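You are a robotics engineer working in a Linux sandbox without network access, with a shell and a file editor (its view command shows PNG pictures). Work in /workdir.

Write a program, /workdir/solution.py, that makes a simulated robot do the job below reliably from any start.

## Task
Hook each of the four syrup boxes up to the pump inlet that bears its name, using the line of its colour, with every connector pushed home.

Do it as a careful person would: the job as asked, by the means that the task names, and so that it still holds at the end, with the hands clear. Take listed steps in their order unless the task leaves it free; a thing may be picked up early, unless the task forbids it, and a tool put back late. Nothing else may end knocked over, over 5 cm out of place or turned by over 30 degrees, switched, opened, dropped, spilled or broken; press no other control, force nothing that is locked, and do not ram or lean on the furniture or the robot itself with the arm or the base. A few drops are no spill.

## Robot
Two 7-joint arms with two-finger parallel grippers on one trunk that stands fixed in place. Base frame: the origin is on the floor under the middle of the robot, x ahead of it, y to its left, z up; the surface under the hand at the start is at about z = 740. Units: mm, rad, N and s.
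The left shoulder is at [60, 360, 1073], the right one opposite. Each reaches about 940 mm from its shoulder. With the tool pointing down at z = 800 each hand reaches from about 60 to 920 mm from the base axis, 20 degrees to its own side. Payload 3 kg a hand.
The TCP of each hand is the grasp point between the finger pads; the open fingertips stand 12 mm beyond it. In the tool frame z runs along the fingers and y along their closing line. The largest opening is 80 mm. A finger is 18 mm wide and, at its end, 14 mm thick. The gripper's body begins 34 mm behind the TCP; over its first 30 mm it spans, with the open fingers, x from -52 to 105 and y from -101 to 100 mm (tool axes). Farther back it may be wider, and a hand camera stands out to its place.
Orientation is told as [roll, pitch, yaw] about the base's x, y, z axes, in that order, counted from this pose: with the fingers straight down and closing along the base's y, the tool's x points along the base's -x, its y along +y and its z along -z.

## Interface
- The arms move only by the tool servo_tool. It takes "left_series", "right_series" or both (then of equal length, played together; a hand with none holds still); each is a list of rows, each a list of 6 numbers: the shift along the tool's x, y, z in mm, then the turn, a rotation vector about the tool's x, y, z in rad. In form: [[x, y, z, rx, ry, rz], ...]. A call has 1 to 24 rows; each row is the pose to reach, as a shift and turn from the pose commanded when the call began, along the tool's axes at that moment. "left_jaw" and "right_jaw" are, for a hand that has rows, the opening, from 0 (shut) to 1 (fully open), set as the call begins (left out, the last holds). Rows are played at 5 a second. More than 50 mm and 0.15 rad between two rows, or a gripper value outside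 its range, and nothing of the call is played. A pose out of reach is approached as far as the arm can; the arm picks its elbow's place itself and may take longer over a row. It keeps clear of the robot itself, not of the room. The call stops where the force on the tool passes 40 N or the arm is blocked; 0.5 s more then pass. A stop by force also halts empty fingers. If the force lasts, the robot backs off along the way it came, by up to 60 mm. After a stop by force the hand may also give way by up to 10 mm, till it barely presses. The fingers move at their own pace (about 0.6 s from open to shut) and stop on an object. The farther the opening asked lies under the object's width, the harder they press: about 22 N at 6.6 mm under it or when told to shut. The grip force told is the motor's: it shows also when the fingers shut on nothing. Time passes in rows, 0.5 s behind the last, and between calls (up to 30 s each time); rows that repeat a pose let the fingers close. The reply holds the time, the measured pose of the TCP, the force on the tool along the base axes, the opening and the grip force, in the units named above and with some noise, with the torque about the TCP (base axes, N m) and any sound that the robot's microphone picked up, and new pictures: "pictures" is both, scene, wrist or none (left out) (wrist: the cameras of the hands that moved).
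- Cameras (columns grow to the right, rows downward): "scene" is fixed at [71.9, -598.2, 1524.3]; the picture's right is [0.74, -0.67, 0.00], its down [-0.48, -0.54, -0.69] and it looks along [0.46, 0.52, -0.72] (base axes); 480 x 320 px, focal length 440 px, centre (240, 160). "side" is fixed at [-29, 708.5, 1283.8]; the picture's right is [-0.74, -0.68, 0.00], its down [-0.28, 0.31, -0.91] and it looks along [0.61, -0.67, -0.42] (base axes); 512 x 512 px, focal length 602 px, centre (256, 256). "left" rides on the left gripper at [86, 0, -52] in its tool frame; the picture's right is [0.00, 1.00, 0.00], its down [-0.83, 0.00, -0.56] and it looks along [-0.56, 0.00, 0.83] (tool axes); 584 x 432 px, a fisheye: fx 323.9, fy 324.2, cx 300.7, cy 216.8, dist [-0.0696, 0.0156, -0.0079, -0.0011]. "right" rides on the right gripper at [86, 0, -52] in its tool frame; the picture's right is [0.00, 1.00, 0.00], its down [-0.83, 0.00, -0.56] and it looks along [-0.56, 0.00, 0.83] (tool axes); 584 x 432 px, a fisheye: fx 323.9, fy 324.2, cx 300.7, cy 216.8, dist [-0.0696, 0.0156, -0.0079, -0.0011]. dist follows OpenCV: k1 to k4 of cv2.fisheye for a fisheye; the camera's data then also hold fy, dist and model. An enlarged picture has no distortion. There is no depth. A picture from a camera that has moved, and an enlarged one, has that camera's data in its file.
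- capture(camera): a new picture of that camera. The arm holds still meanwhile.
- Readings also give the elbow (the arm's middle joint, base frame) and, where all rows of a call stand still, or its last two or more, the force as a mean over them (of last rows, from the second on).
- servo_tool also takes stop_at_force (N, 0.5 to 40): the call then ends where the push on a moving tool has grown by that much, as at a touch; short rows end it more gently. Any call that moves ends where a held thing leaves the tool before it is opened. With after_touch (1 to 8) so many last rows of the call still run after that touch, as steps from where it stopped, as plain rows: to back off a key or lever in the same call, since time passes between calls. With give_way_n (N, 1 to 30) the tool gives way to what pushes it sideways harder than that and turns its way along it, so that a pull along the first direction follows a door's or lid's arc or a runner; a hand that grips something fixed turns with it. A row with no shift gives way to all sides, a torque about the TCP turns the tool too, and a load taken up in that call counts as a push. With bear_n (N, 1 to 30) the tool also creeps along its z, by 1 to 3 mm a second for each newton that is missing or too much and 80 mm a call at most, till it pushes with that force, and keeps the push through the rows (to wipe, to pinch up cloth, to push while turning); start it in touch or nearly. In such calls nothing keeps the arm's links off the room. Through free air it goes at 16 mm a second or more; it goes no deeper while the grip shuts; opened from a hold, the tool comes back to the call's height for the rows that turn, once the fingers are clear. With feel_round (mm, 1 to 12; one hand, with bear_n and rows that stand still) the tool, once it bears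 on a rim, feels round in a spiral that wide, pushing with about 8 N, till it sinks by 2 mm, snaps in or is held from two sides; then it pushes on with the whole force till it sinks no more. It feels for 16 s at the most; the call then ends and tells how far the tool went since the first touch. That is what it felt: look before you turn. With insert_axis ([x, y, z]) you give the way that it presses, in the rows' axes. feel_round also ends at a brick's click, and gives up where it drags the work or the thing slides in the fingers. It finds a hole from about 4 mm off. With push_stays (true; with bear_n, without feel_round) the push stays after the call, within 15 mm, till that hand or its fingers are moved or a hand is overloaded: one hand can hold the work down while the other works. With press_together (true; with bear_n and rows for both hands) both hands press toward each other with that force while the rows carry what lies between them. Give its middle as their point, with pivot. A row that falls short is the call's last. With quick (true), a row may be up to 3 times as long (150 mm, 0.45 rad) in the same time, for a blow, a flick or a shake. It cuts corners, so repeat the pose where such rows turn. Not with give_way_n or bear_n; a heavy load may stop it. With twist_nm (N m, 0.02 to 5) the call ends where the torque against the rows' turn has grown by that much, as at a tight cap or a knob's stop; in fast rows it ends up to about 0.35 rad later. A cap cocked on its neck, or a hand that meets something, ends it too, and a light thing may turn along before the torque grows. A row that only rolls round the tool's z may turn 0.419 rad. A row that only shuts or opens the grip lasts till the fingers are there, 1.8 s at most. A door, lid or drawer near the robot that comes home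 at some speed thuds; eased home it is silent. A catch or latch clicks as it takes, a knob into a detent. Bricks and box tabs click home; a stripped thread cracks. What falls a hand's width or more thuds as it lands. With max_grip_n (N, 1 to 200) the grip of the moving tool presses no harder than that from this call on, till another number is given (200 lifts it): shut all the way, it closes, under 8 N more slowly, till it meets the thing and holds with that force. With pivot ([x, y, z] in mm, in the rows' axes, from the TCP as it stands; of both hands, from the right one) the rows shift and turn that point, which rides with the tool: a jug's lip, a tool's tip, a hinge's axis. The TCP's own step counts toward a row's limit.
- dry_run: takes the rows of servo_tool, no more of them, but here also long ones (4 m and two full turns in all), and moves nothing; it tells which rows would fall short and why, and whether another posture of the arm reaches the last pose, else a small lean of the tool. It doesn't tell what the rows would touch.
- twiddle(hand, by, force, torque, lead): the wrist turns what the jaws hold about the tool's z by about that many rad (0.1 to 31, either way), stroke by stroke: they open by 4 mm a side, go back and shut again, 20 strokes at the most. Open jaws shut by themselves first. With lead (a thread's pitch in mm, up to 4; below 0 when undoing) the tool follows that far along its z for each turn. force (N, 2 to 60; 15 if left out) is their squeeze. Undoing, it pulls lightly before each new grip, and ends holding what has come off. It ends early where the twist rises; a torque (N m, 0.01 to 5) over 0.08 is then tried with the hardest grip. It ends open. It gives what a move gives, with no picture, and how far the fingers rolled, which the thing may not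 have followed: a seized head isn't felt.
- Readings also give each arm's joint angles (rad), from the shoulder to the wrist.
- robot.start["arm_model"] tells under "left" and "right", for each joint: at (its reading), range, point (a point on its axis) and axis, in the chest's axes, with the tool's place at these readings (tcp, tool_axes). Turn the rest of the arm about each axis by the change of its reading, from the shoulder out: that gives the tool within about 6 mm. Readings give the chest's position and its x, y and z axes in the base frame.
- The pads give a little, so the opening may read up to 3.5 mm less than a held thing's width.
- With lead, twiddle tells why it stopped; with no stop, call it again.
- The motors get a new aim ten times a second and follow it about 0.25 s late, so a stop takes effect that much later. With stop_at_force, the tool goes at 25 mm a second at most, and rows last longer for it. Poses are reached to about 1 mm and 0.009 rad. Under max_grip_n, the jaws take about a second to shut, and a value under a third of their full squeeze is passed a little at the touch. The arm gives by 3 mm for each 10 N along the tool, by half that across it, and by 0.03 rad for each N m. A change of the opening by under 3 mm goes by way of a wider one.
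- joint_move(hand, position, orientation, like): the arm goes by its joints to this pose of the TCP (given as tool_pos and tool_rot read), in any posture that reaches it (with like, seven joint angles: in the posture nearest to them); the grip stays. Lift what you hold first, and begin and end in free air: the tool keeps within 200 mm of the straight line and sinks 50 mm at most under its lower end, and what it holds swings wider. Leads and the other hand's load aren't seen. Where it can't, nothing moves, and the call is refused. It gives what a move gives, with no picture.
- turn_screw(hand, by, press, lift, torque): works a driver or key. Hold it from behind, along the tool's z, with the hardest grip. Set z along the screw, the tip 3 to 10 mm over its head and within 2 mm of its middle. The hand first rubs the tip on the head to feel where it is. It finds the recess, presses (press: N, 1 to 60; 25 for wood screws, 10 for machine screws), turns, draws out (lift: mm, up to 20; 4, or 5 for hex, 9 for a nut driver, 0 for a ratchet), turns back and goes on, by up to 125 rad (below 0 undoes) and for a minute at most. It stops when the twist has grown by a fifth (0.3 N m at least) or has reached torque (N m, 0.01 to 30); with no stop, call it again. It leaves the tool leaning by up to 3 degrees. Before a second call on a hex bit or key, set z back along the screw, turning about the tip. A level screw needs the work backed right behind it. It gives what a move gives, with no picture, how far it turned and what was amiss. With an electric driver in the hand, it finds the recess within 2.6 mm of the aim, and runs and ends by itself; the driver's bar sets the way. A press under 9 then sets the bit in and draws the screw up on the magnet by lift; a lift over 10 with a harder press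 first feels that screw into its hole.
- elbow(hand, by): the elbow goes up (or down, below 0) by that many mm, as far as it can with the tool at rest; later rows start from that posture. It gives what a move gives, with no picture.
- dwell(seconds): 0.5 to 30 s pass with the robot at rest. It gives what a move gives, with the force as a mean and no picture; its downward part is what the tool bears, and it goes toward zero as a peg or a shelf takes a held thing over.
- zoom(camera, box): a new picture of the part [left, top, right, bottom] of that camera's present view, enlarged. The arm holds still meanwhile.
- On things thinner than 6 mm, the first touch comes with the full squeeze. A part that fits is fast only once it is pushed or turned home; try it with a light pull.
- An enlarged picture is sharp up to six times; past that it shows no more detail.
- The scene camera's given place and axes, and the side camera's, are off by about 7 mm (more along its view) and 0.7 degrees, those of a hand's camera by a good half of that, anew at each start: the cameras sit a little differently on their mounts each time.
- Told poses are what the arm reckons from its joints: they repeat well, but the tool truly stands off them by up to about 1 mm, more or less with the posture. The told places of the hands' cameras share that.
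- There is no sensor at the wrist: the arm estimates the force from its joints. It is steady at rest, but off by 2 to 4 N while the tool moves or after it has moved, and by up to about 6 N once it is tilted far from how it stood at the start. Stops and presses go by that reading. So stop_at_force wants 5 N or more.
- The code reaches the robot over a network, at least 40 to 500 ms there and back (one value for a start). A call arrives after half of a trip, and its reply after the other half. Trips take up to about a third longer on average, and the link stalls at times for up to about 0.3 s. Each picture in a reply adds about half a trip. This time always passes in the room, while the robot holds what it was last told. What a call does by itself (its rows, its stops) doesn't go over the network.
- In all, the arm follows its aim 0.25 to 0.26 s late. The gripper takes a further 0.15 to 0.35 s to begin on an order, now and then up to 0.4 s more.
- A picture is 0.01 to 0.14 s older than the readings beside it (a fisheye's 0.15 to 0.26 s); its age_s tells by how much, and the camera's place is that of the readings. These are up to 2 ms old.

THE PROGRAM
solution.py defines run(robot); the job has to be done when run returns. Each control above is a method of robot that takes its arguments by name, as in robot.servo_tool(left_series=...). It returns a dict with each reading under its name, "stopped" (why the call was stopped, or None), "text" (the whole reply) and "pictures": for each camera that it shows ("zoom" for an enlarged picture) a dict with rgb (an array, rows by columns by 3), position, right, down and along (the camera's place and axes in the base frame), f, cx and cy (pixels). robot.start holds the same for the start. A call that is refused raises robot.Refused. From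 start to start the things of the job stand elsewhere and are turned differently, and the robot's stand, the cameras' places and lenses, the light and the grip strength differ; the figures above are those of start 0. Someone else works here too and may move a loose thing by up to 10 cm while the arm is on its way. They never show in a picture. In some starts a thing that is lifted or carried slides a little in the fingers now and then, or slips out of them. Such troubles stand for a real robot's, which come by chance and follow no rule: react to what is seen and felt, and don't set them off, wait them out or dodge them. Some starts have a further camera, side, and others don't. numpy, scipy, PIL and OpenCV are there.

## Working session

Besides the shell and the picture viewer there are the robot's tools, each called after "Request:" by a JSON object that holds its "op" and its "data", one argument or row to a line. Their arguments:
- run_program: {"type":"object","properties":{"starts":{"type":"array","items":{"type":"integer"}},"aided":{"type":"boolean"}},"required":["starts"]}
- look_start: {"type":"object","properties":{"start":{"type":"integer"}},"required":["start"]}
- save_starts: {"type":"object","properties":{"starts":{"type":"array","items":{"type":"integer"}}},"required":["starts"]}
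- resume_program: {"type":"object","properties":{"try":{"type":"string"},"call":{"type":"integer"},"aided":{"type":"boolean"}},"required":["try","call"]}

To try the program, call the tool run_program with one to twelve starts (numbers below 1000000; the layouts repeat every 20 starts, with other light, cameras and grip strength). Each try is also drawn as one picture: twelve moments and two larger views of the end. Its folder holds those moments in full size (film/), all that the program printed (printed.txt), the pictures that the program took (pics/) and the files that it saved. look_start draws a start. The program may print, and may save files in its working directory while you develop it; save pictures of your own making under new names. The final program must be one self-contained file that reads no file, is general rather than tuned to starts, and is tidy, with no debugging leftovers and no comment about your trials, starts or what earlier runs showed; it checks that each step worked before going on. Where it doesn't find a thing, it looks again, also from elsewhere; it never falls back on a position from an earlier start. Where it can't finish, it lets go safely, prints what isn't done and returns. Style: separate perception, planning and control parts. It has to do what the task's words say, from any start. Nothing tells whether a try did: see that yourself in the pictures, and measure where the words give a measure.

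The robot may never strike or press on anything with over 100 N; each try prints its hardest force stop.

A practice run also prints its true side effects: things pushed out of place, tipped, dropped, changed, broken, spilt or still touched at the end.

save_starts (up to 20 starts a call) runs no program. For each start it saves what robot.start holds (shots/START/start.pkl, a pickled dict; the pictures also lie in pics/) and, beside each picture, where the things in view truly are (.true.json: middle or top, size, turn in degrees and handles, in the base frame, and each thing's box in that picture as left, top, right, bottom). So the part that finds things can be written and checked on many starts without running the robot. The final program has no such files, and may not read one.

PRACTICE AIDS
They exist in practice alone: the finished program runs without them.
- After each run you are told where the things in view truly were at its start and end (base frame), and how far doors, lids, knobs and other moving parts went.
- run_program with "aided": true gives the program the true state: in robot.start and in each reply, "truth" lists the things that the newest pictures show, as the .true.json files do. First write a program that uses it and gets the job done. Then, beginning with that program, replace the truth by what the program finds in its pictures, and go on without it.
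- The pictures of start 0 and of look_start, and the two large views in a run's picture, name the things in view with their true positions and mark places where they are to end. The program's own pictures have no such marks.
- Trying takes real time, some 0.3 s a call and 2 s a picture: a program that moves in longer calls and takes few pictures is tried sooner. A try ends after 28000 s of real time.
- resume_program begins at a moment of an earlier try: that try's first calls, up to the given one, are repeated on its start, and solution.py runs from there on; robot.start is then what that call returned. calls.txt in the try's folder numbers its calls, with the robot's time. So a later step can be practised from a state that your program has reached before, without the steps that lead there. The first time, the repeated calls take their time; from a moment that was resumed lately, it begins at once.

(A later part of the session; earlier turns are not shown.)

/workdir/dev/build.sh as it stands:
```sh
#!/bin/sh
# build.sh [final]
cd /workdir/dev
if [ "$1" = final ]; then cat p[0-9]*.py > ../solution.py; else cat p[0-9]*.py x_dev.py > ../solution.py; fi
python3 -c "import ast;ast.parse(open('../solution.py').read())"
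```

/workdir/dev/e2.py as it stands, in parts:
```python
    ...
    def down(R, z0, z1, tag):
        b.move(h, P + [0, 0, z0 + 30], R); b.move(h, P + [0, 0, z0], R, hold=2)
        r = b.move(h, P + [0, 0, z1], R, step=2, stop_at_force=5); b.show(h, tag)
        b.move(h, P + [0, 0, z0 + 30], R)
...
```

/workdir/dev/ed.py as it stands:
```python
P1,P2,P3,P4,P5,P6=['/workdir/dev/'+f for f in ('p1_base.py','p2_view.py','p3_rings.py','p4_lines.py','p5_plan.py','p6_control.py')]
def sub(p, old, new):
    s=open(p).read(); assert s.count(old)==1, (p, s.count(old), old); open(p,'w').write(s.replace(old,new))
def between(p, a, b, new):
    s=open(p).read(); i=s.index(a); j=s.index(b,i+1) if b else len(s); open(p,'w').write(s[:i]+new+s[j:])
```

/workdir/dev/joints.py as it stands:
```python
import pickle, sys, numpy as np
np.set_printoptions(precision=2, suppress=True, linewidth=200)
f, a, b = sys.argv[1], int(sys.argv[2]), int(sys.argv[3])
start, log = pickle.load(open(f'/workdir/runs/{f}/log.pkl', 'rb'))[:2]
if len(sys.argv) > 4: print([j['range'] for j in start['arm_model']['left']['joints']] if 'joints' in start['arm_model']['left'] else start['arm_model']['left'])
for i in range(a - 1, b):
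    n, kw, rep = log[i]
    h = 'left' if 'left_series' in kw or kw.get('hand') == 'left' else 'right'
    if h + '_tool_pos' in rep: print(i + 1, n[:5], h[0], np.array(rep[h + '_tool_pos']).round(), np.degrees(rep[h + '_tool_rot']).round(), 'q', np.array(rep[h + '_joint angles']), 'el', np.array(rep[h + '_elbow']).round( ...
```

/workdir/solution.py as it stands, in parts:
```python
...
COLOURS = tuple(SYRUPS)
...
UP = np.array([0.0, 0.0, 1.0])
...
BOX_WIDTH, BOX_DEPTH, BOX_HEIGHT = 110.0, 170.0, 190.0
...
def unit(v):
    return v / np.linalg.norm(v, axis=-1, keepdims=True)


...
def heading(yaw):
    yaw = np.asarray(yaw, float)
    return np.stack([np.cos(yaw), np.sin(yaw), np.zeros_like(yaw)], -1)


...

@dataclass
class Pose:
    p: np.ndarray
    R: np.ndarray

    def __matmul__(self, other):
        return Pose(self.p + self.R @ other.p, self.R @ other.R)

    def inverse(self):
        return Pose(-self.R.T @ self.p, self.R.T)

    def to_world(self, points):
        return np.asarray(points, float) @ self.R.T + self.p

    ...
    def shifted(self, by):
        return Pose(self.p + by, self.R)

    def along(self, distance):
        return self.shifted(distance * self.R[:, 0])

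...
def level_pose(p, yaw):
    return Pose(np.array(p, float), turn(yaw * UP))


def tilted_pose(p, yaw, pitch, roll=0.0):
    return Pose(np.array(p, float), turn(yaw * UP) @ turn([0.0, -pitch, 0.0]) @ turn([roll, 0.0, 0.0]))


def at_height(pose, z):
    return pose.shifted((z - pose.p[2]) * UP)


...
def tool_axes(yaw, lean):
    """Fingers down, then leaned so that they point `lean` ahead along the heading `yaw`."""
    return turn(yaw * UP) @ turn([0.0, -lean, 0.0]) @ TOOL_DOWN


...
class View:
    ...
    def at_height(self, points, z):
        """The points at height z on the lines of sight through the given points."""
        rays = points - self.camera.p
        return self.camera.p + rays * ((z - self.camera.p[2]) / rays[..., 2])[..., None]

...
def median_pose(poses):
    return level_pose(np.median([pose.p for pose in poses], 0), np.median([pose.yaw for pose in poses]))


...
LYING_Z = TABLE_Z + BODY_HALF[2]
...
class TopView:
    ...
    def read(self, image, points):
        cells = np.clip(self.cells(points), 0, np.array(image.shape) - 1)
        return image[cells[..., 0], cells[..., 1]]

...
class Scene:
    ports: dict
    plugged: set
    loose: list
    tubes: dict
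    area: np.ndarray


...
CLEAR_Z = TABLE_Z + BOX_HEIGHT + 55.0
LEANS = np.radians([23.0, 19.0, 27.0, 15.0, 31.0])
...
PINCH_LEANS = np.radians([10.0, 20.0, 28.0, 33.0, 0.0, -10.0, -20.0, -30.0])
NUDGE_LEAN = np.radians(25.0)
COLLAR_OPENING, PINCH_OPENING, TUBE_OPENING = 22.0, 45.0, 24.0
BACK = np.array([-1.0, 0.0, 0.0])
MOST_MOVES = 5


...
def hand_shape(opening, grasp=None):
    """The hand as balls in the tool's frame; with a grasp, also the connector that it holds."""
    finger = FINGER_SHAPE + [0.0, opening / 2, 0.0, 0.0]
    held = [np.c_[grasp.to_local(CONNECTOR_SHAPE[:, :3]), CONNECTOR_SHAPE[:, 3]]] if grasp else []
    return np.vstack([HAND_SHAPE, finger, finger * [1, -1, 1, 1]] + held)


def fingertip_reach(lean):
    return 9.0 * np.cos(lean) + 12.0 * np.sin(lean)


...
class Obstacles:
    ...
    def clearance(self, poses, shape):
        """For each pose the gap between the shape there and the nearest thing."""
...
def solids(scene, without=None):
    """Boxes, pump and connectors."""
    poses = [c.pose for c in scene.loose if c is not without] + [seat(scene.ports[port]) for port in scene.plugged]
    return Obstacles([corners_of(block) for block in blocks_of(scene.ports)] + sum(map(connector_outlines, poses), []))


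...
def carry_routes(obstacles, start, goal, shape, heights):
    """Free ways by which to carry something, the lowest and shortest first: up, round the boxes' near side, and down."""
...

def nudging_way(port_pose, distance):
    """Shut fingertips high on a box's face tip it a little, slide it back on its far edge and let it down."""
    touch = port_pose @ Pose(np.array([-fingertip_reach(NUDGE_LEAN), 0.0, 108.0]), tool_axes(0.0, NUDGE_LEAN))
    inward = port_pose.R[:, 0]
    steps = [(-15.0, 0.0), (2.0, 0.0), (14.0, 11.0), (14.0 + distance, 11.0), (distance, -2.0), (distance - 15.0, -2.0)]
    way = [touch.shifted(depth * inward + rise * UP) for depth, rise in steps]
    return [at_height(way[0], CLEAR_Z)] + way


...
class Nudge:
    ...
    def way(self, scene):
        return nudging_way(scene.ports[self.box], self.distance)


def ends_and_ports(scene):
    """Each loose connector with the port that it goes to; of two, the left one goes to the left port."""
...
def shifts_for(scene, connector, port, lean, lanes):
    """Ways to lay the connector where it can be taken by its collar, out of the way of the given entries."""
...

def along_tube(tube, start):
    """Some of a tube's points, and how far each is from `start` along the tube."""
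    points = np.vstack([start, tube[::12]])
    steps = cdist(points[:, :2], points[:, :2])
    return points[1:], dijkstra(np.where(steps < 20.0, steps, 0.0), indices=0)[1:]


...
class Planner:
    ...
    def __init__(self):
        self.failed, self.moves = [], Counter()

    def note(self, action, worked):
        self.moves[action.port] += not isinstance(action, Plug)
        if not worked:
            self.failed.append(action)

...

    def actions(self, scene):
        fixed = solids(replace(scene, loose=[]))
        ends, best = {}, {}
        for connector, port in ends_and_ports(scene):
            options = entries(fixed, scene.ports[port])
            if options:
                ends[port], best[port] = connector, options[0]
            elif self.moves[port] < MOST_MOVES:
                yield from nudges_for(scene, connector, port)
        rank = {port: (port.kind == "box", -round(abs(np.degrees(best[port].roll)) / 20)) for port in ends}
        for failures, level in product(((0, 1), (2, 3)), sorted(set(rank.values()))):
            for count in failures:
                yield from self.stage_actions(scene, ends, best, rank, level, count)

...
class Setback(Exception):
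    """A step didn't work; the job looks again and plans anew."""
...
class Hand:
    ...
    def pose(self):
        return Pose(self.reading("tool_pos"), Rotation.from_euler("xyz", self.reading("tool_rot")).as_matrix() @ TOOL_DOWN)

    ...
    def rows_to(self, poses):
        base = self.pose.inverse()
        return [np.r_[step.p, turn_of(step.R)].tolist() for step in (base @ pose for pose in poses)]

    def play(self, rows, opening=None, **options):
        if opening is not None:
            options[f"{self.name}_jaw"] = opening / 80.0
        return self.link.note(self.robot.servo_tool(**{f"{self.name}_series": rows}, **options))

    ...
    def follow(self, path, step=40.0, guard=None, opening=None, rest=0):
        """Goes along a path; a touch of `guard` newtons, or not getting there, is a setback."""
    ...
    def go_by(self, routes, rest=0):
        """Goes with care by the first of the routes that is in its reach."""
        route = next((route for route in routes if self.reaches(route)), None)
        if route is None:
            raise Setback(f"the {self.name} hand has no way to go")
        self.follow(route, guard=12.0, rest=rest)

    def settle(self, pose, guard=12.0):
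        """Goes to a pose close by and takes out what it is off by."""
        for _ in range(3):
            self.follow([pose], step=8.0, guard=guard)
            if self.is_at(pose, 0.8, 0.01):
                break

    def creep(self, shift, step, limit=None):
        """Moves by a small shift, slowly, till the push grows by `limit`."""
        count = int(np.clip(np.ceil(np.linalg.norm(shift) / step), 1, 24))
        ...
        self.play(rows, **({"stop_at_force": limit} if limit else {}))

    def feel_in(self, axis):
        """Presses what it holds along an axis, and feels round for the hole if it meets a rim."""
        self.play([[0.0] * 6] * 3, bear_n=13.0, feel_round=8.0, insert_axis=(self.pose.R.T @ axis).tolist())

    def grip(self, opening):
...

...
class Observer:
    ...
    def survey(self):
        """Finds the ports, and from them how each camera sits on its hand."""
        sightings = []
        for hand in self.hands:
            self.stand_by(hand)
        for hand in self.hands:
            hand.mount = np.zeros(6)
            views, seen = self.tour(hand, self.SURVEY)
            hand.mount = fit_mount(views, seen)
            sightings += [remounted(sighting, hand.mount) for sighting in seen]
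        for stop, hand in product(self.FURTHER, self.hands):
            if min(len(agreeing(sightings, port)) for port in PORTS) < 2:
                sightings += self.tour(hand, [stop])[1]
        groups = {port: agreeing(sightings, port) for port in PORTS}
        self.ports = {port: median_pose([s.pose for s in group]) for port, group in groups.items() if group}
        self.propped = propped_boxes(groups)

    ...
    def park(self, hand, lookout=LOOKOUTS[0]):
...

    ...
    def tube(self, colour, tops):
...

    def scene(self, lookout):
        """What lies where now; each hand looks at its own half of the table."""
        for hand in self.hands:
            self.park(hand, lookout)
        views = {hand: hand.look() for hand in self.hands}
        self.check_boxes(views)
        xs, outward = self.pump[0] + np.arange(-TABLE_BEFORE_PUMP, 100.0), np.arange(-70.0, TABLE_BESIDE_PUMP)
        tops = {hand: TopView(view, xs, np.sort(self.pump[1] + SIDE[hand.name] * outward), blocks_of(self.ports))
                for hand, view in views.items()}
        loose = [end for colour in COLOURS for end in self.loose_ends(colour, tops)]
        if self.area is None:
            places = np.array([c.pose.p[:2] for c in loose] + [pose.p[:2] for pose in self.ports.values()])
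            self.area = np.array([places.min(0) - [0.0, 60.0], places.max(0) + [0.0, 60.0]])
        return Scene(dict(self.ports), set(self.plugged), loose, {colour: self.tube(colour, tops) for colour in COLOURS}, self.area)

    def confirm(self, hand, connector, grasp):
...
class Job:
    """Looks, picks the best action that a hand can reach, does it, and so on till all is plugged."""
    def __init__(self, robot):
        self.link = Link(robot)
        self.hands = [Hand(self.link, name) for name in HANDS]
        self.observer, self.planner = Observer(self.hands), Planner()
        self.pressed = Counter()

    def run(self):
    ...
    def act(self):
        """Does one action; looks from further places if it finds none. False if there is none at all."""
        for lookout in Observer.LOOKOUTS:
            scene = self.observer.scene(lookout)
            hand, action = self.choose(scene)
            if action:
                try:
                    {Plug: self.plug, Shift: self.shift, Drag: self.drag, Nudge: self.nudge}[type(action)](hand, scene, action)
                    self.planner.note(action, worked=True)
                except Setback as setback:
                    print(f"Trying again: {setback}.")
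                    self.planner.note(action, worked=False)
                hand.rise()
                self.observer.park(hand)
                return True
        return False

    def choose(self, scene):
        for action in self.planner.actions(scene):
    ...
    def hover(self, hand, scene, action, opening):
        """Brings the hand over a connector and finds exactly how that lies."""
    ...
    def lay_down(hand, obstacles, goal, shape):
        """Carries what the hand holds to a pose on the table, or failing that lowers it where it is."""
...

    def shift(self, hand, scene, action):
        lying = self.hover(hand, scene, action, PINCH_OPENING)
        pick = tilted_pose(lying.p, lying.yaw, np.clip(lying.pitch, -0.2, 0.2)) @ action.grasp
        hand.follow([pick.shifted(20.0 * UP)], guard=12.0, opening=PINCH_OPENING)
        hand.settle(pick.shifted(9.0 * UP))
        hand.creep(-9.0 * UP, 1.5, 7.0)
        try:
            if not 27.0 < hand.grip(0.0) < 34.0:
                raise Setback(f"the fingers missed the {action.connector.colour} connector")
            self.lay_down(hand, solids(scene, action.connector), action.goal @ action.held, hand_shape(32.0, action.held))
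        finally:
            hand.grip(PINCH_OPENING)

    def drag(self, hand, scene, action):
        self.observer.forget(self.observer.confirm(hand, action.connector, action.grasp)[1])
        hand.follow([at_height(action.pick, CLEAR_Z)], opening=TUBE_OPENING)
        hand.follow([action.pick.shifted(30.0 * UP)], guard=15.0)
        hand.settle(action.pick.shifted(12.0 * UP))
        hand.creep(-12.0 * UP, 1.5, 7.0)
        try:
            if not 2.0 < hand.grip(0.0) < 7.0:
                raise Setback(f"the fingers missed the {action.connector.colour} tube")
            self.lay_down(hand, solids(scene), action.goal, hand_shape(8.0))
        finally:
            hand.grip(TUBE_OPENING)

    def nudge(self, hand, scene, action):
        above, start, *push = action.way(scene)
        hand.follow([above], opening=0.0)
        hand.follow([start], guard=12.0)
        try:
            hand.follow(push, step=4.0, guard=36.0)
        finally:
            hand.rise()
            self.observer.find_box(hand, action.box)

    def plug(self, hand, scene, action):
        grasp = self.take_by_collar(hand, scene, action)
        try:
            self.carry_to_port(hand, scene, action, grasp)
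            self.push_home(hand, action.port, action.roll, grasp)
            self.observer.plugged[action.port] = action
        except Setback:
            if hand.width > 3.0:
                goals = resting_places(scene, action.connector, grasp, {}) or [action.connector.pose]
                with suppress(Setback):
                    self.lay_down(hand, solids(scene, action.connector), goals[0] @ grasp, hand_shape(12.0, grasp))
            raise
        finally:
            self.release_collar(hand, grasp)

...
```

View /workdir/view/a.png

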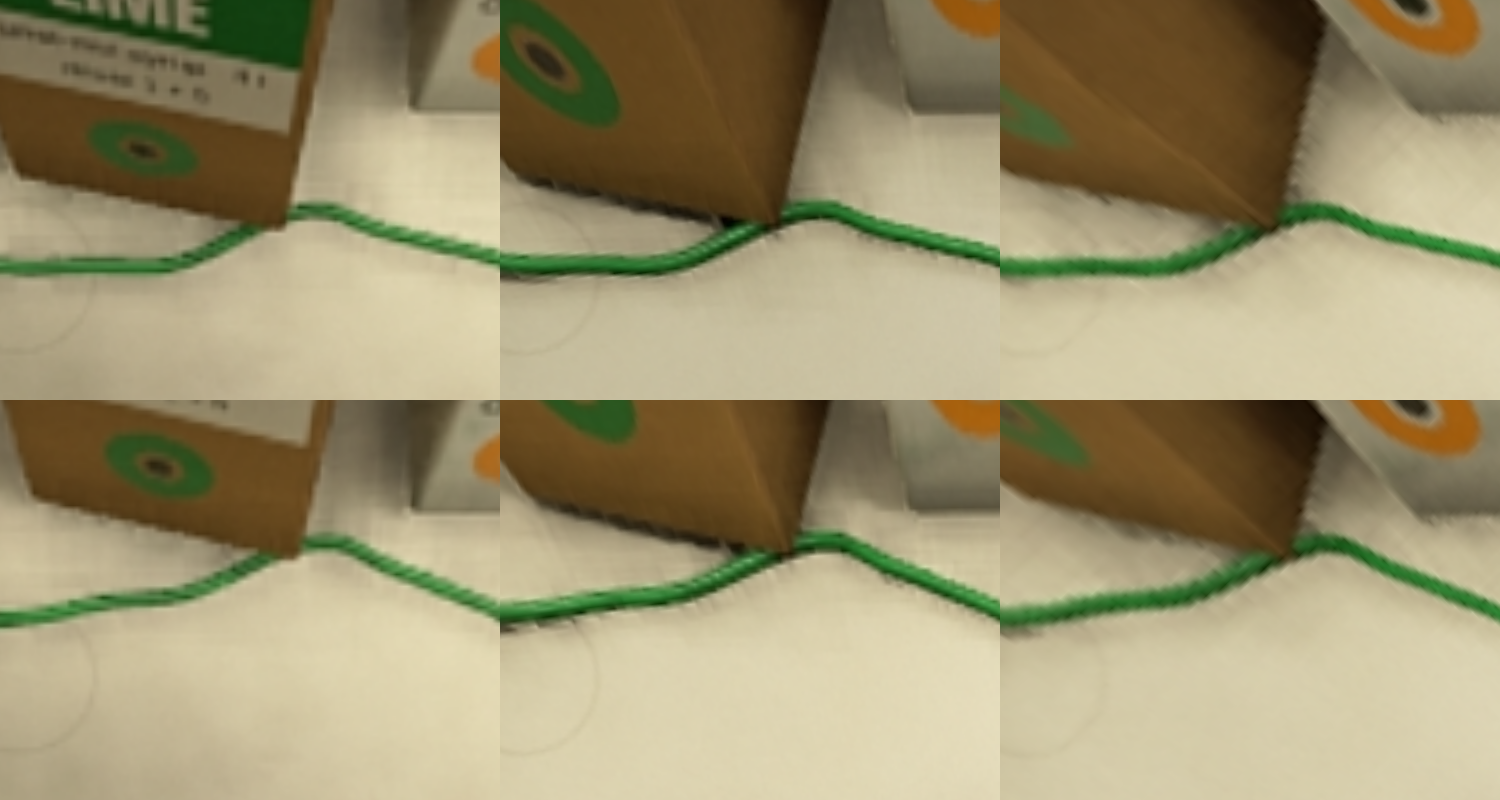

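```bash
cd /workdir/dev && python3 - <<'E'
exec(open('ed.py').read())
between(P5,"def nudging_way(port_pose, distance):","@dataclass\nclass Plug:",'''def nudging_pose(port_pose):
    """The shut fingertips high on a box's face, where the rest of the hand is above the box."""
    return port_pose @ Pose(np.array([-fingertip_reach(LEANS[0]), 0.0, 108.0]), tool_axes(0.0, LEANS[0]))


''')
sub(P5,"NUDGE_LEAN = np.radians(25.0)\n","")
sub(P5,'''        return nudging_way(scene.ports[self.box], self.distance)
''','''        start, end = (nudging_pose(scene.ports[self.box].along(depth)) for depth in (-15.0, self.distance))
        return [at_height(start, CLEAR_Z), start, end, start]
''')
sub(P5,'''@dataclass
class Drag:''','''@dataclass
class Tug(Shift):
    """Jerk a tube out from under a box, too fast for the heavy box to follow, and lay its connector down."""
    stroke: list

    def way(self, scene):
        way = super().way(scene)
        return way[:-2] + self.stroke + way[-2:]


@dataclass
class Drag:''')
sub(P5,'''def along_tube(tube, start):''','''def tugs_for(scene, box):
    """Ways to free the tube that is nearest to a corner of a box, by a tug that slants away from the boxes."""
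    corners = scene.ports[box].to_world([[0.0, side * BOX_WIDTH / 2, 0.0] for side in (-1, 1)])[:, :2]
    gaps = {colour: cdist(corners, tube[:, :2]).min(1, initial=np.inf) for colour, tube in scene.tubes.items()}
    colour = min(gaps, key=lambda colour: gaps[colour].min())
    pin = np.r_[corners[np.argmin(gaps[colour])], LYING_Z + 32.0]
    ends = [(connector, port) for connector, port in ends_and_ports(scene) if port.colour == colour]
    for swing, (connector, port) in product((0.5, 0.3, 0.8), ends if gaps[colour].min() < 20.0 else []):
        away = (connector.pose.p - pin)[:2]
        yaw = np.arctan2(away[1], away[0]) + swing * np.sign(away[1])
        for shift in shifts_for(scene, connector, port, LEANS[0], {}):
            stroke = [level_pose(pin + (np.linalg.norm(away) + extra) * heading(yaw), yaw) @ shift.held for extra in (-35.0, 55.0)]
            if solids(scene, connector).clearance(stroke, hand_shape(32.0, shift.held)).min() > 5.0:
                yield Tug(**vars(shift), stroke=stroke)


def along_tube(tube, start):''')
sub(P5,'''        self.failed, self.moves = [], Counter()
''','''        self.failed, self.moves, self.tugs = [], Counter(), 0
''')
sub(P5,'''        if not worked:
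            self.failed''','''        self.tugs += isinstance(action, Tug)
        if not worked:
            self.failed''')
sub(P5,'''    def actions(self, scene):
''','''    def actions(self, scene):
        for box in scene.propped if self.tugs < MOST_TUGS else ():
            yield from tugs_for(scene, box)
''')
sub(P5,"MOST_MOVES = 5\n","MOST_MOVES, MOST_TUGS = 5, 3\n")
sub(P4,'''    plugged: set
''','''    plugged: set
    propped: list
''')
sub(P6,'''        return Scene(dict(self.ports), set(self.plugged), loose, {colour: self.tube(colour, tops) for colour in COLOURS}, self.area)
''','''        tubes = {colour: self.tube(colour, tops) for colour in COLOURS}
        return Scene(dict(self.ports), set(self.plugged), self.propped, loose, tubes, self.area)
''')
between(P6,"    def nudge(self, hand, scene, action):","    def plug(self, hand, scene, action):",'''    def nudge(self, hand, scene, action):
        above, start, end, _ = action.way(scene)
        hand.follow([above], opening=0.0)
        hand.follow([start], guard=12.0)
        hand.creep(end.p - start.p + 4.0 * unit(end.p - start.p), 2.0, 30.0)
        hand.follow([start])

''')
between(P6,"    def shift(self, hand, scene, action):","    def drag(self, hand, scene, action):",'''    def shift(self, hand, scene, action):
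        lying = self.hover(hand, scene, action, PINCH_OPENING)
        pick = tilted_pose(lying.p, lying.yaw, np.clip(lying.pitch, -0.2, 0.2)) @ action.grasp
        obstacles, shape = solids(scene, action.connector), hand_shape(32.0, action.held)
        hand.follow([pick.shifted(20.0 * UP)], guard=12.0, opening=PINCH_OPENING)
        hand.settle(pick.shifted(9.0 * UP))
        hand.creep(-9.0 * UP, 1.5, 7.0)
        try:
            if not 27.0 < hand.grip(0.0) < 34.0:
                raise Setback(f"the fingers missed the {action.connector.colour} connector")
            if isinstance(action, Tug):
                with suppress(Setback):
                    hand.go_by(carry_routes(obstacles, hand.pose, action.stroke[0], shape, action.stroke[0].p[2:]))
                    hand.jerk(action.stroke[1].p - action.stroke[0].p)
            self.lay_down(hand, obstacles, action.goal @ action.held, shape)
        finally:
            hand.grip(PINCH_OPENING)

''')
sub(P6,'''    def feel_in(self, axis):''','''    def jerk(self, shift):
        self.play(self.rows_to([self.pose.shifted(shift)] * 2), quick=True)

    def feel_in(self, axis):''')
sub(P6,'''                    {Plug: self.plug, Shift: self.shift, Drag: self.drag, Nudge: self.nudge}[type(action)](hand, scene, action)
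''','''                    self.skills[type(action)](hand, scene, action)
''')
sub(P6,'''        self.pressed = Counter()
''','''        self.skills = {Plug: self.plug, Shift: self.shift, Tug: self.shift, Drag: self.drag, Nudge: self.nudge}
        self.pressed = Counter()
''')
sub(P6,'''                self.observer.park(hand)
                return True
''','''                self.observer.park(hand)
                if isinstance(action, Tug):
                    self.observer.survey()
                return True
''')
sub(P6,'''        self.ports = {port: median_pose([s.pose for s in group]) for port, group in groups.items() if group}
''','''        self.ports.update({port: median_pose([s.pose for s in group]) for port, group in groups.items() if group})
''')
E
cat > x17.py <<'E'


def _exp(robot):
    job = Job(robot); ob = job.observer; L, R = job.hands
    def boxes():
        rep = robot.capture(camera='left'); print([(t['name'][:4], t['centre'], t['yaw'], t.get('tilt')) for t in rep['truth'] if 'lime' in t['name']])
    ob.survey(); print(ob.propped)
    for k in range(2):
        job.act(); boxes(); print(ob.propped)
        if not ob.propped: break
_run = _exp
E
./build.sh && cat x17.py >> ../solution.py; grep -n "Scene(" *.py | head
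```

```text
mk_e10.py:20:        scene=Scene(ob.ports,set(),[],{},None); hard=solids(scene)
p6_control.py:285:        return Scene(dict(self.ports), set(self.plugged), self.propped, loose, tubes, self.area)
t11.py:17:    sc=Scene(ports,set(),loose,{c:np.vstack(t) for c,t in tubes.items()},np.array([pl.min(0)-[0,60],pl.max(0)+[0,60]]))
t11.py:18:    t0=time.time(); fixed=solids(Scene(ports,set(),[],{},None))
t13.py:5:        fixed=solids(Scene(ports,plugged,[],{},None)); E={p:entries(fixed,ports[p]) for p in PORTS if p not in plugged}
x_dev.py:13:    if isinstance(x, Scene): return 'Scene(' + '; '.join('%s %.0f %.0f y%.0f' % (c.colour, *c.pose.p[:2], np.degrees(c.pose.yaw)) for c in x.loose) + ')'
```

Request:
{"op": "run_program", "data": {
  "starts": [17],
  "aided": true
}}

```text
start 17: the program ran to its end; ended at 316 s after 184 calls; force stops 0; side effects: none; picture: runs/018_start17/film.png
truly, at the start (base frame, mm): orange syrup line middle [268.0, 107.0, 744.0]; orange connector middle [253.0, 402.0, 751.0], turned 3.0 degrees; orange connector middle [280.0, -188.0, 751.0], turned -177.0 degrees; red syrup line middle [338.0, -19.0, 744.0]; red connector middle [330.0, 276.0, 751.0], turned 1.0 degrees; red connector middle [342.0, -314.0, 751.0], turned -179.0 degrees; brown syrup line middle [376.0, 62.0, 744.0]; brown connector middle [366.0, 357.0, 751.0], turned 2.0 degrees; brown connector middle [382.0, -233.0, 751.0], turned -178.0 degrees; green syrup line middle [485.0, 143.0, 744.0]; green connector middle [483.0, 435.0, 751.0], turned -9.0 degrees; green connector middle [487.0, -151.0, 751.0], turned 180.0 degrees; cola syrup box middle [610.0, 475.0, 835.0], turned -76.0 degrees; lime syrup box middle [584.0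, 293.0, 837.0], turned -102.0 degrees; orange syrup box middle [604.0, -126.0, 835.0], turned -89.0 degrees; tea syrup box middle [555.0, -275.0, 835.0], turned -91.0 degrees
truly, at the end (base frame, mm): orange syrup line middle [268.0, 107.0, 744.0]; orange connector middle [253.0, 402.0, 751.0], turned 3.0 degrees; orange connector middle [280.0, -188.0, 751.0], turned -177.0 degrees; red syrup line middle [338.0, -19.0, 744.0]; red connector middle [330.0, 276.0, 751.0], turned 1.0 degrees; red connector middle [342.0, -314.0, 751.0], turned -179.0 degrees; brown syrup line middle [379.0, 63.0, 744.0]; brown connector middle [366.0, 357.0, 751.0], turned 2.0 degrees; brown connector middle [382.0, -229.0, 751.0], turned 175.0 degrees; green syrup line middle [417.0, 124.0, 746.0]; green connector middle [492.0, 407.0, 751.0], turned -22.0 degrees; green connector middle [360.0, -165.0, 751.0], turned 165.0 degrees; tea syrup box middle [555.0, -275.0, 835.0], turned -91.0 degrees; lime syrup box middle [582.0, 291.0, 835.0], turned -101.0 degrees; cola syrup box middle [610.0, 475.0, 835.0], turned -76.0 degrees; orange syrup box middle [604.0, -126.0, 835.0], turned -89.0 degrees
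[Port(kind='box', colour='green')]
Trying again: the right hand was held up on its way.
[('lime', [584.0, 293.0, 837.0], -102.0, 2)]
[Port(kind='box', colour='green')]
[('lime', [582.0, 291.0, 835.0], -101.0, 0)]
[]
```

```bash
cd /workdir && grep -n -E "choose" runs/018_start17/trace.txt | cut -c1-330; awk '/choose/{c++} c>=1' runs/018_start17/trace.txt | cut -c1-215 | sed -n '1,20p'; echo ...; grep -n "quick" -B6 -A8 runs/018_start17/trace.txt | cut -c1-215
```

```text
41: 35 choose  -> [right Tug(pump:green Connector(green P(488.0 -147.9 751.0 y-87.0 p0.0 r0)) P(-1.7 -9.4 14.7 y-100.0 p-33.0 r180) P(-0.0 -9.5 14.7 y-90.0 p-33.0 r180) P(362.0 -147.9 751.0 y-109.6 p0.0 r0) [P(303.0 -61.6 797.7 y150.9 p-33.0 r180) P(259.2 -140.2 797.7 y150.9 p-33.0 r180)])]
145:130 choose  -> [right Tug(pump:green Connector(green P(374.2 -135.0 751.0 y-105.0 p0.0 r0)) P(-0.0 -3.0 17.2 y-90.0 p-10.0 r180) P(-0.0 -3.0 17.2 y-90.0 p-10.0 r180) P(360.2 -163.0 751.0 y-106.1 p0.0 r0) [P(223.4 -3.9 800.2 y134.7 p-10.0 r180) P(159.3 -67.1 800.2 y134.7 p-10.0 r180)])]
 35 choose  -> [right Tug(pump:green Connector(green P(488.0 -147.9 751.0 y-87.0 p0.0 r0)) P(-1.7 -9.4 14.7 y-100.0 p-33.0 r180) P(-0.0 -9.5 14.7 y-90.0 p-33.0 r180) P(362.0 -147.9 751.0 y-109.6 p0.0 r0) [P(303.0 -6
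 36   servo r t67 n10 {'right_jaw': 1.0} p [ 556.4 -155.1  986.3] r [ 0.  15.  -6.6] F [-1.1  0.3 -1. ] w 80.2  
 37   zoom {'camera': 'right', 'box': [222, 31, 380, 189]} TRUE green [ 487. -151.  751.] y-90
 37 find_again  -> Connector(green P(487.1 -149.1 751.0 y-90.0 p0.0 r0))
 38   dry right every row is in reach
 39   servo r t70 n8  p [ 477.9 -147.5  986. ] r [ -0.2 -32.8 -10.3] F [-0.2  1.6 -0.7] w 80.2  
 40   servo r t77 n7 {'stop_at_force': 15.0} p [ 478.1 -147.   845.4] r [ -0.2 -33.   -9.9] F [ 0.1  2.2 -1.3] w 80.2  
 41   zoom {'camera': 'right', 'box': [208, 25, 400, 217]} TRUE green [ 487. -151.  751.] y-90
 41 hover  -> P(488.1 -149.5 751.0 y-90.4 p-0.0 r0)
 42   servo r t81 n2 {'stop_at_force': 12.0, 'right_jaw': 0.56} p [ 478.2 -147.1  785.5] r [  0.2 -33.3 -10.1] F [-2.1  0.6 -0.3] w 44.8  
 43   servo r t82 n2 {'stop_at_force': 12.0} p [ 478.6 -148.2  774.8] r [  0.2 -32.6 -10.6] F [-0.9  1.6 -0.1] w 44.8  
 44   servo r t84 n6 {'stop_at_force': 7.0} p [ 478.  -147.   767.6] r [  0.3 -32.6 -10.7] F [-1.1  0.7  0.6] w 44.8  STOP stopped in row 6 (right hand): the force on the tool changed by as much as was asked; the co
 45   servo r t86 n3 {'right_jaw': 0.0} p [ 478.6 -147.9  767.6] r [  0.3 -32.6 -10.7] F [-1.1 -0.2 -0.5] w 31.2  
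 46   dry right right hand would fall short: row 2, 3 (row 2: joint 2, 7 at its end (1 is at the shoulder); short by 102.0 mm and 0.175 rad; another posture of the arm reaches the last pose)
 47   dry right right hand would fall short: row 2, 3, 4 (row 2: joint 2, 7 at its end (1 is at the shoulder); short by 20.0 mm and 0.035 rad; another posture of the arm reaches the last pose)
 48   dry right right hand would fall short: row 3, 4, 5 (row 3: joint 2, 7 at its end (1 is at the shoulder); short by 116.0 mm and 0.192 rad; another posture of the arm reaches the last pose)
 49   dry right right hand would fall short: row 2, 3, 4 (row 2: joint 2, 7 at its end (1 is at the shoulder); short by 38.0 mm and 0.052 rad; another posture of the arm reaches the last pose)
 50   dry right right hand would fall short: row 3, 4, 5 (row 3: joint 2, 7 at its end (1 is at the shoulder); short by 129.0 mm and 0.209 rad; another posture of the arm reaches the last pose)
 51   dry right right hand would fall short: row 2, 3, 4 (row 2: joint 2, 7 at its end (1 is at the shoulder); short by 66.0 mm and 0.052 rad; another posture of the arm reaches the last pose)
 52   dry right right hand would fall short: row 3, 4, 5 (row 3: joint 2, 7 at its end (1 is at the shoulder); short by 146.0 mm and 0.244 rad; another posture of the arm reaches the last pose)
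...
156-139   servo r t209 n1 {'stop_at_force': 12.0} p [ 371.5 -135.5  777.6] r [ -0.1  -9.8 -15.3] F [-0.6  1.4 -1.3] w 44.8  
157-140   servo r t210 n1 {'stop_at_force': 12.0} p [ 371.  -135.4  777.4] r [  0.  -10.6 -14.8] F [-0.1  1.  -1.2] w 44.8  
158-141   servo r t212 n6 {'stop_at_force': 7.0} p [ 370.3 -135.1  769.2] r [  0.  -10.5 -14.8] F [0.2 1.2 0.1] w 44.8  
159-142   servo r t214 n3 {'right_jaw': 0.0} p [ 370.3 -134.9  768.8] r [  0.1 -10.5 -14.8] F [0.1 0.7 0.4] w 31.2  
160-143   dry right every row is in reach
161-144   servo r t224 n7 {'stop_at_force': 12.0} p [223.4  -3.9 799.6] r [  0.  -10.  -45.3] F [-1.1  0.9 -1. ] w 31.2  
162:145   servo r t226 n2 {'quick': True} p [159.2 -67.4 800.7] r [  0.  -10.  -45.3] F [-0.7  0.7 -2.3] w 31.2  
163-146   dry right every row is in reach
164-147   servo r t236 n8 {'stop_at_force': 12.0} p [ 357.3 -162.   777.4] r [  0.  -10.1 -16.3] F [-0.1  1.   0.5] w 31.2  
165-148   servo r t238 n6 {'stop_at_force': 7.0} p [ 357.3 -162.6  768.9] r [  0.  -10.1 -16.4] F [-0.4  1.7  0.6] w 31.2  
166-149   servo r t240 n3 {'right_jaw': 0.56} p [ 357.3 -162.6  768.8] r [  0.  -10.1 -15.9] F [-0.2  1.6  0.7] w 45.2  
167-149 shift  -> None
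168-150   dry right every row is in reach
169-151   servo r t249 n6 {'stop_at_force': 12.0} p [ 357.6 -162.3  984.7] r [  0.1 -10.1 -16.3] F [-0.8  0.  -1.7] w 45.2  
170-152   dry right every row is in reach
```

```bash
cd /workdir && awk '/choose/{c++} c==1' runs/018_start17/trace.txt | grep -v "fall short" | cut -c1-215 | sed -n '13,30p'; python3 dev/joints.py 018_start17 35 48
```

```text
 45   servo r t86 n3 {'right_jaw': 0.0} p [ 478.6 -147.9  767.6] r [  0.3 -32.6 -10.7] F [-1.1 -0.2 -0.5] w 31.2  
 82   dry right every row is in reach
 83   servo r t101 n6 {'stop_at_force': 12.0} p [ 363.7 -141.4  797.4] r [  0.4 -33.3 -18.6] F [ 2.1 10.4 -1.5] w 31.2  STOP stopped in row 5 (right hand): the force on the tool changed by as much as was asked; the 
 84   servo r t106 n21 {'stop_at_force': 7.0} p [ 363.3 -142.5  767.9] r [  0.2 -33.  -18.8] F [0.9 9.  1.5] w 31.2  
 85   servo r t108 n3 {'right_jaw': 0.56} p [ 363.2 -142.2  768. ] r [  0.6 -32.9 -18.9] F [-0.8  2.4 -1.8] w 45.2  
 85 shift SETBACK the right hand was held up on its way
 89   dry right every row is in reach
 90   servo r t119 n6 {'stop_at_force': 12.0} p [ 362.6 -143.   983.9] r [-17.2 -20.2 -10.8] F [-2.9  1.8 -2.3] w 45.2  
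 91   dry right every row is in reach
 92   servo r t122 n2 {'stop_at_force': 12.0} p [ 362.3 -142.9 1044.4] r [-17.2 -20.2 -10.8] F [-3.7  1.1 -2.1] w 45.2  
 93   joint r t126 n0 {'hand': 'right'} p [ 336.8 -217.  1126.4] r [-0.2  7.9 -0.1] F [-1.2  0.5  0. ] w 45.2  
 94   servo r t128 n4 {'right_jaw': 1.0} p [ 336.8 -217.  1126.4] r [ 0.1  8.2 -0.1] F [-1.7  1.  -0.2] w 80.2  
 95   joint l t130 n0 {'hand': 'left'} p [ 486.2  379.6 1137.8] r [0.1 0.3 0. ] F [-0.8  0.6 -1.6] w 80.2  
 96   servo l t131 n4 {'left_jaw': 1.0} p [ 485.5  380.3 1138. ] r [-0.3 -0.2  0. ] F [-0.5  0.9 -1.9] w 80.2  
 97   joint r t133 n0 {'hand': 'right'} p [ 486.1 -379.9 1137.6] r [0.  0.3 0.2] F [-2.5  0.6  0.2] w 80.2  
 98   servo r t134 n4 {'right_jaw': 1.0} p [ 485.9 -380.  1138.3] r [-0.1 -0.2 -0.2] F [-1.9  0.7 -0.8] w 80.2  
 99   servo l t136 n6 {'left_jaw': 1.0} p [ 407.8  290.6 1126.6] r [0.1 7.8 0. ] F [-0.2  0.5 -1.2] w 80.2  
100   capture {'camera': 'left'} 
36 servo r [ 556. -155.  986.] [ 0. 15. -7.] q [0.05 0.2  0.32 2.01 0.06 1.17 0.45] el [ 198. -327. 1367.] 
39 servo r [ 478. -148.  986.] [ -0. -33. -10.] q [-0.1  -0.26  0.58  2.69 -0.77  0.3   1.37] el [  49. -314. 1396.] 
40 servo r [ 478. -147.  845.] [ -0. -33. -10.] q [-0.9   0.77  1.34  2.57 -1.93  0.97  2.07] el [ 269. -493. 1286.] 
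42 servo r [ 478. -147.  786.] [  0. -33. -10.] q [-0.85  1.08  1.21  2.54 -2.18  1.17  2.07] el [ 310. -529. 1197.] 
43 servo r [ 479. -148.  775.] [  0. -33. -11.] q [-0.84  1.11  1.19  2.52 -2.2   1.18  2.07] el [ 314. -531. 1186.] 
44 servo r [ 478. -147.  768.] [  0. -33. -11.] q [-0.91  1.28  1.21  2.53 -2.28  1.31  1.99] el [ 313. -558. 1134.] stopped in row 6 (right hand):
45 servo r [ 479. -148.  768.] [  0. -33. -11.] q [-0.91  1.28  1.21  2.53 -2.28  1.31  1.99] el [ 312. -558. 1135.] 
```

```bash
cd /workdir/dev && ./build.sh
```

```text
(no output)
```

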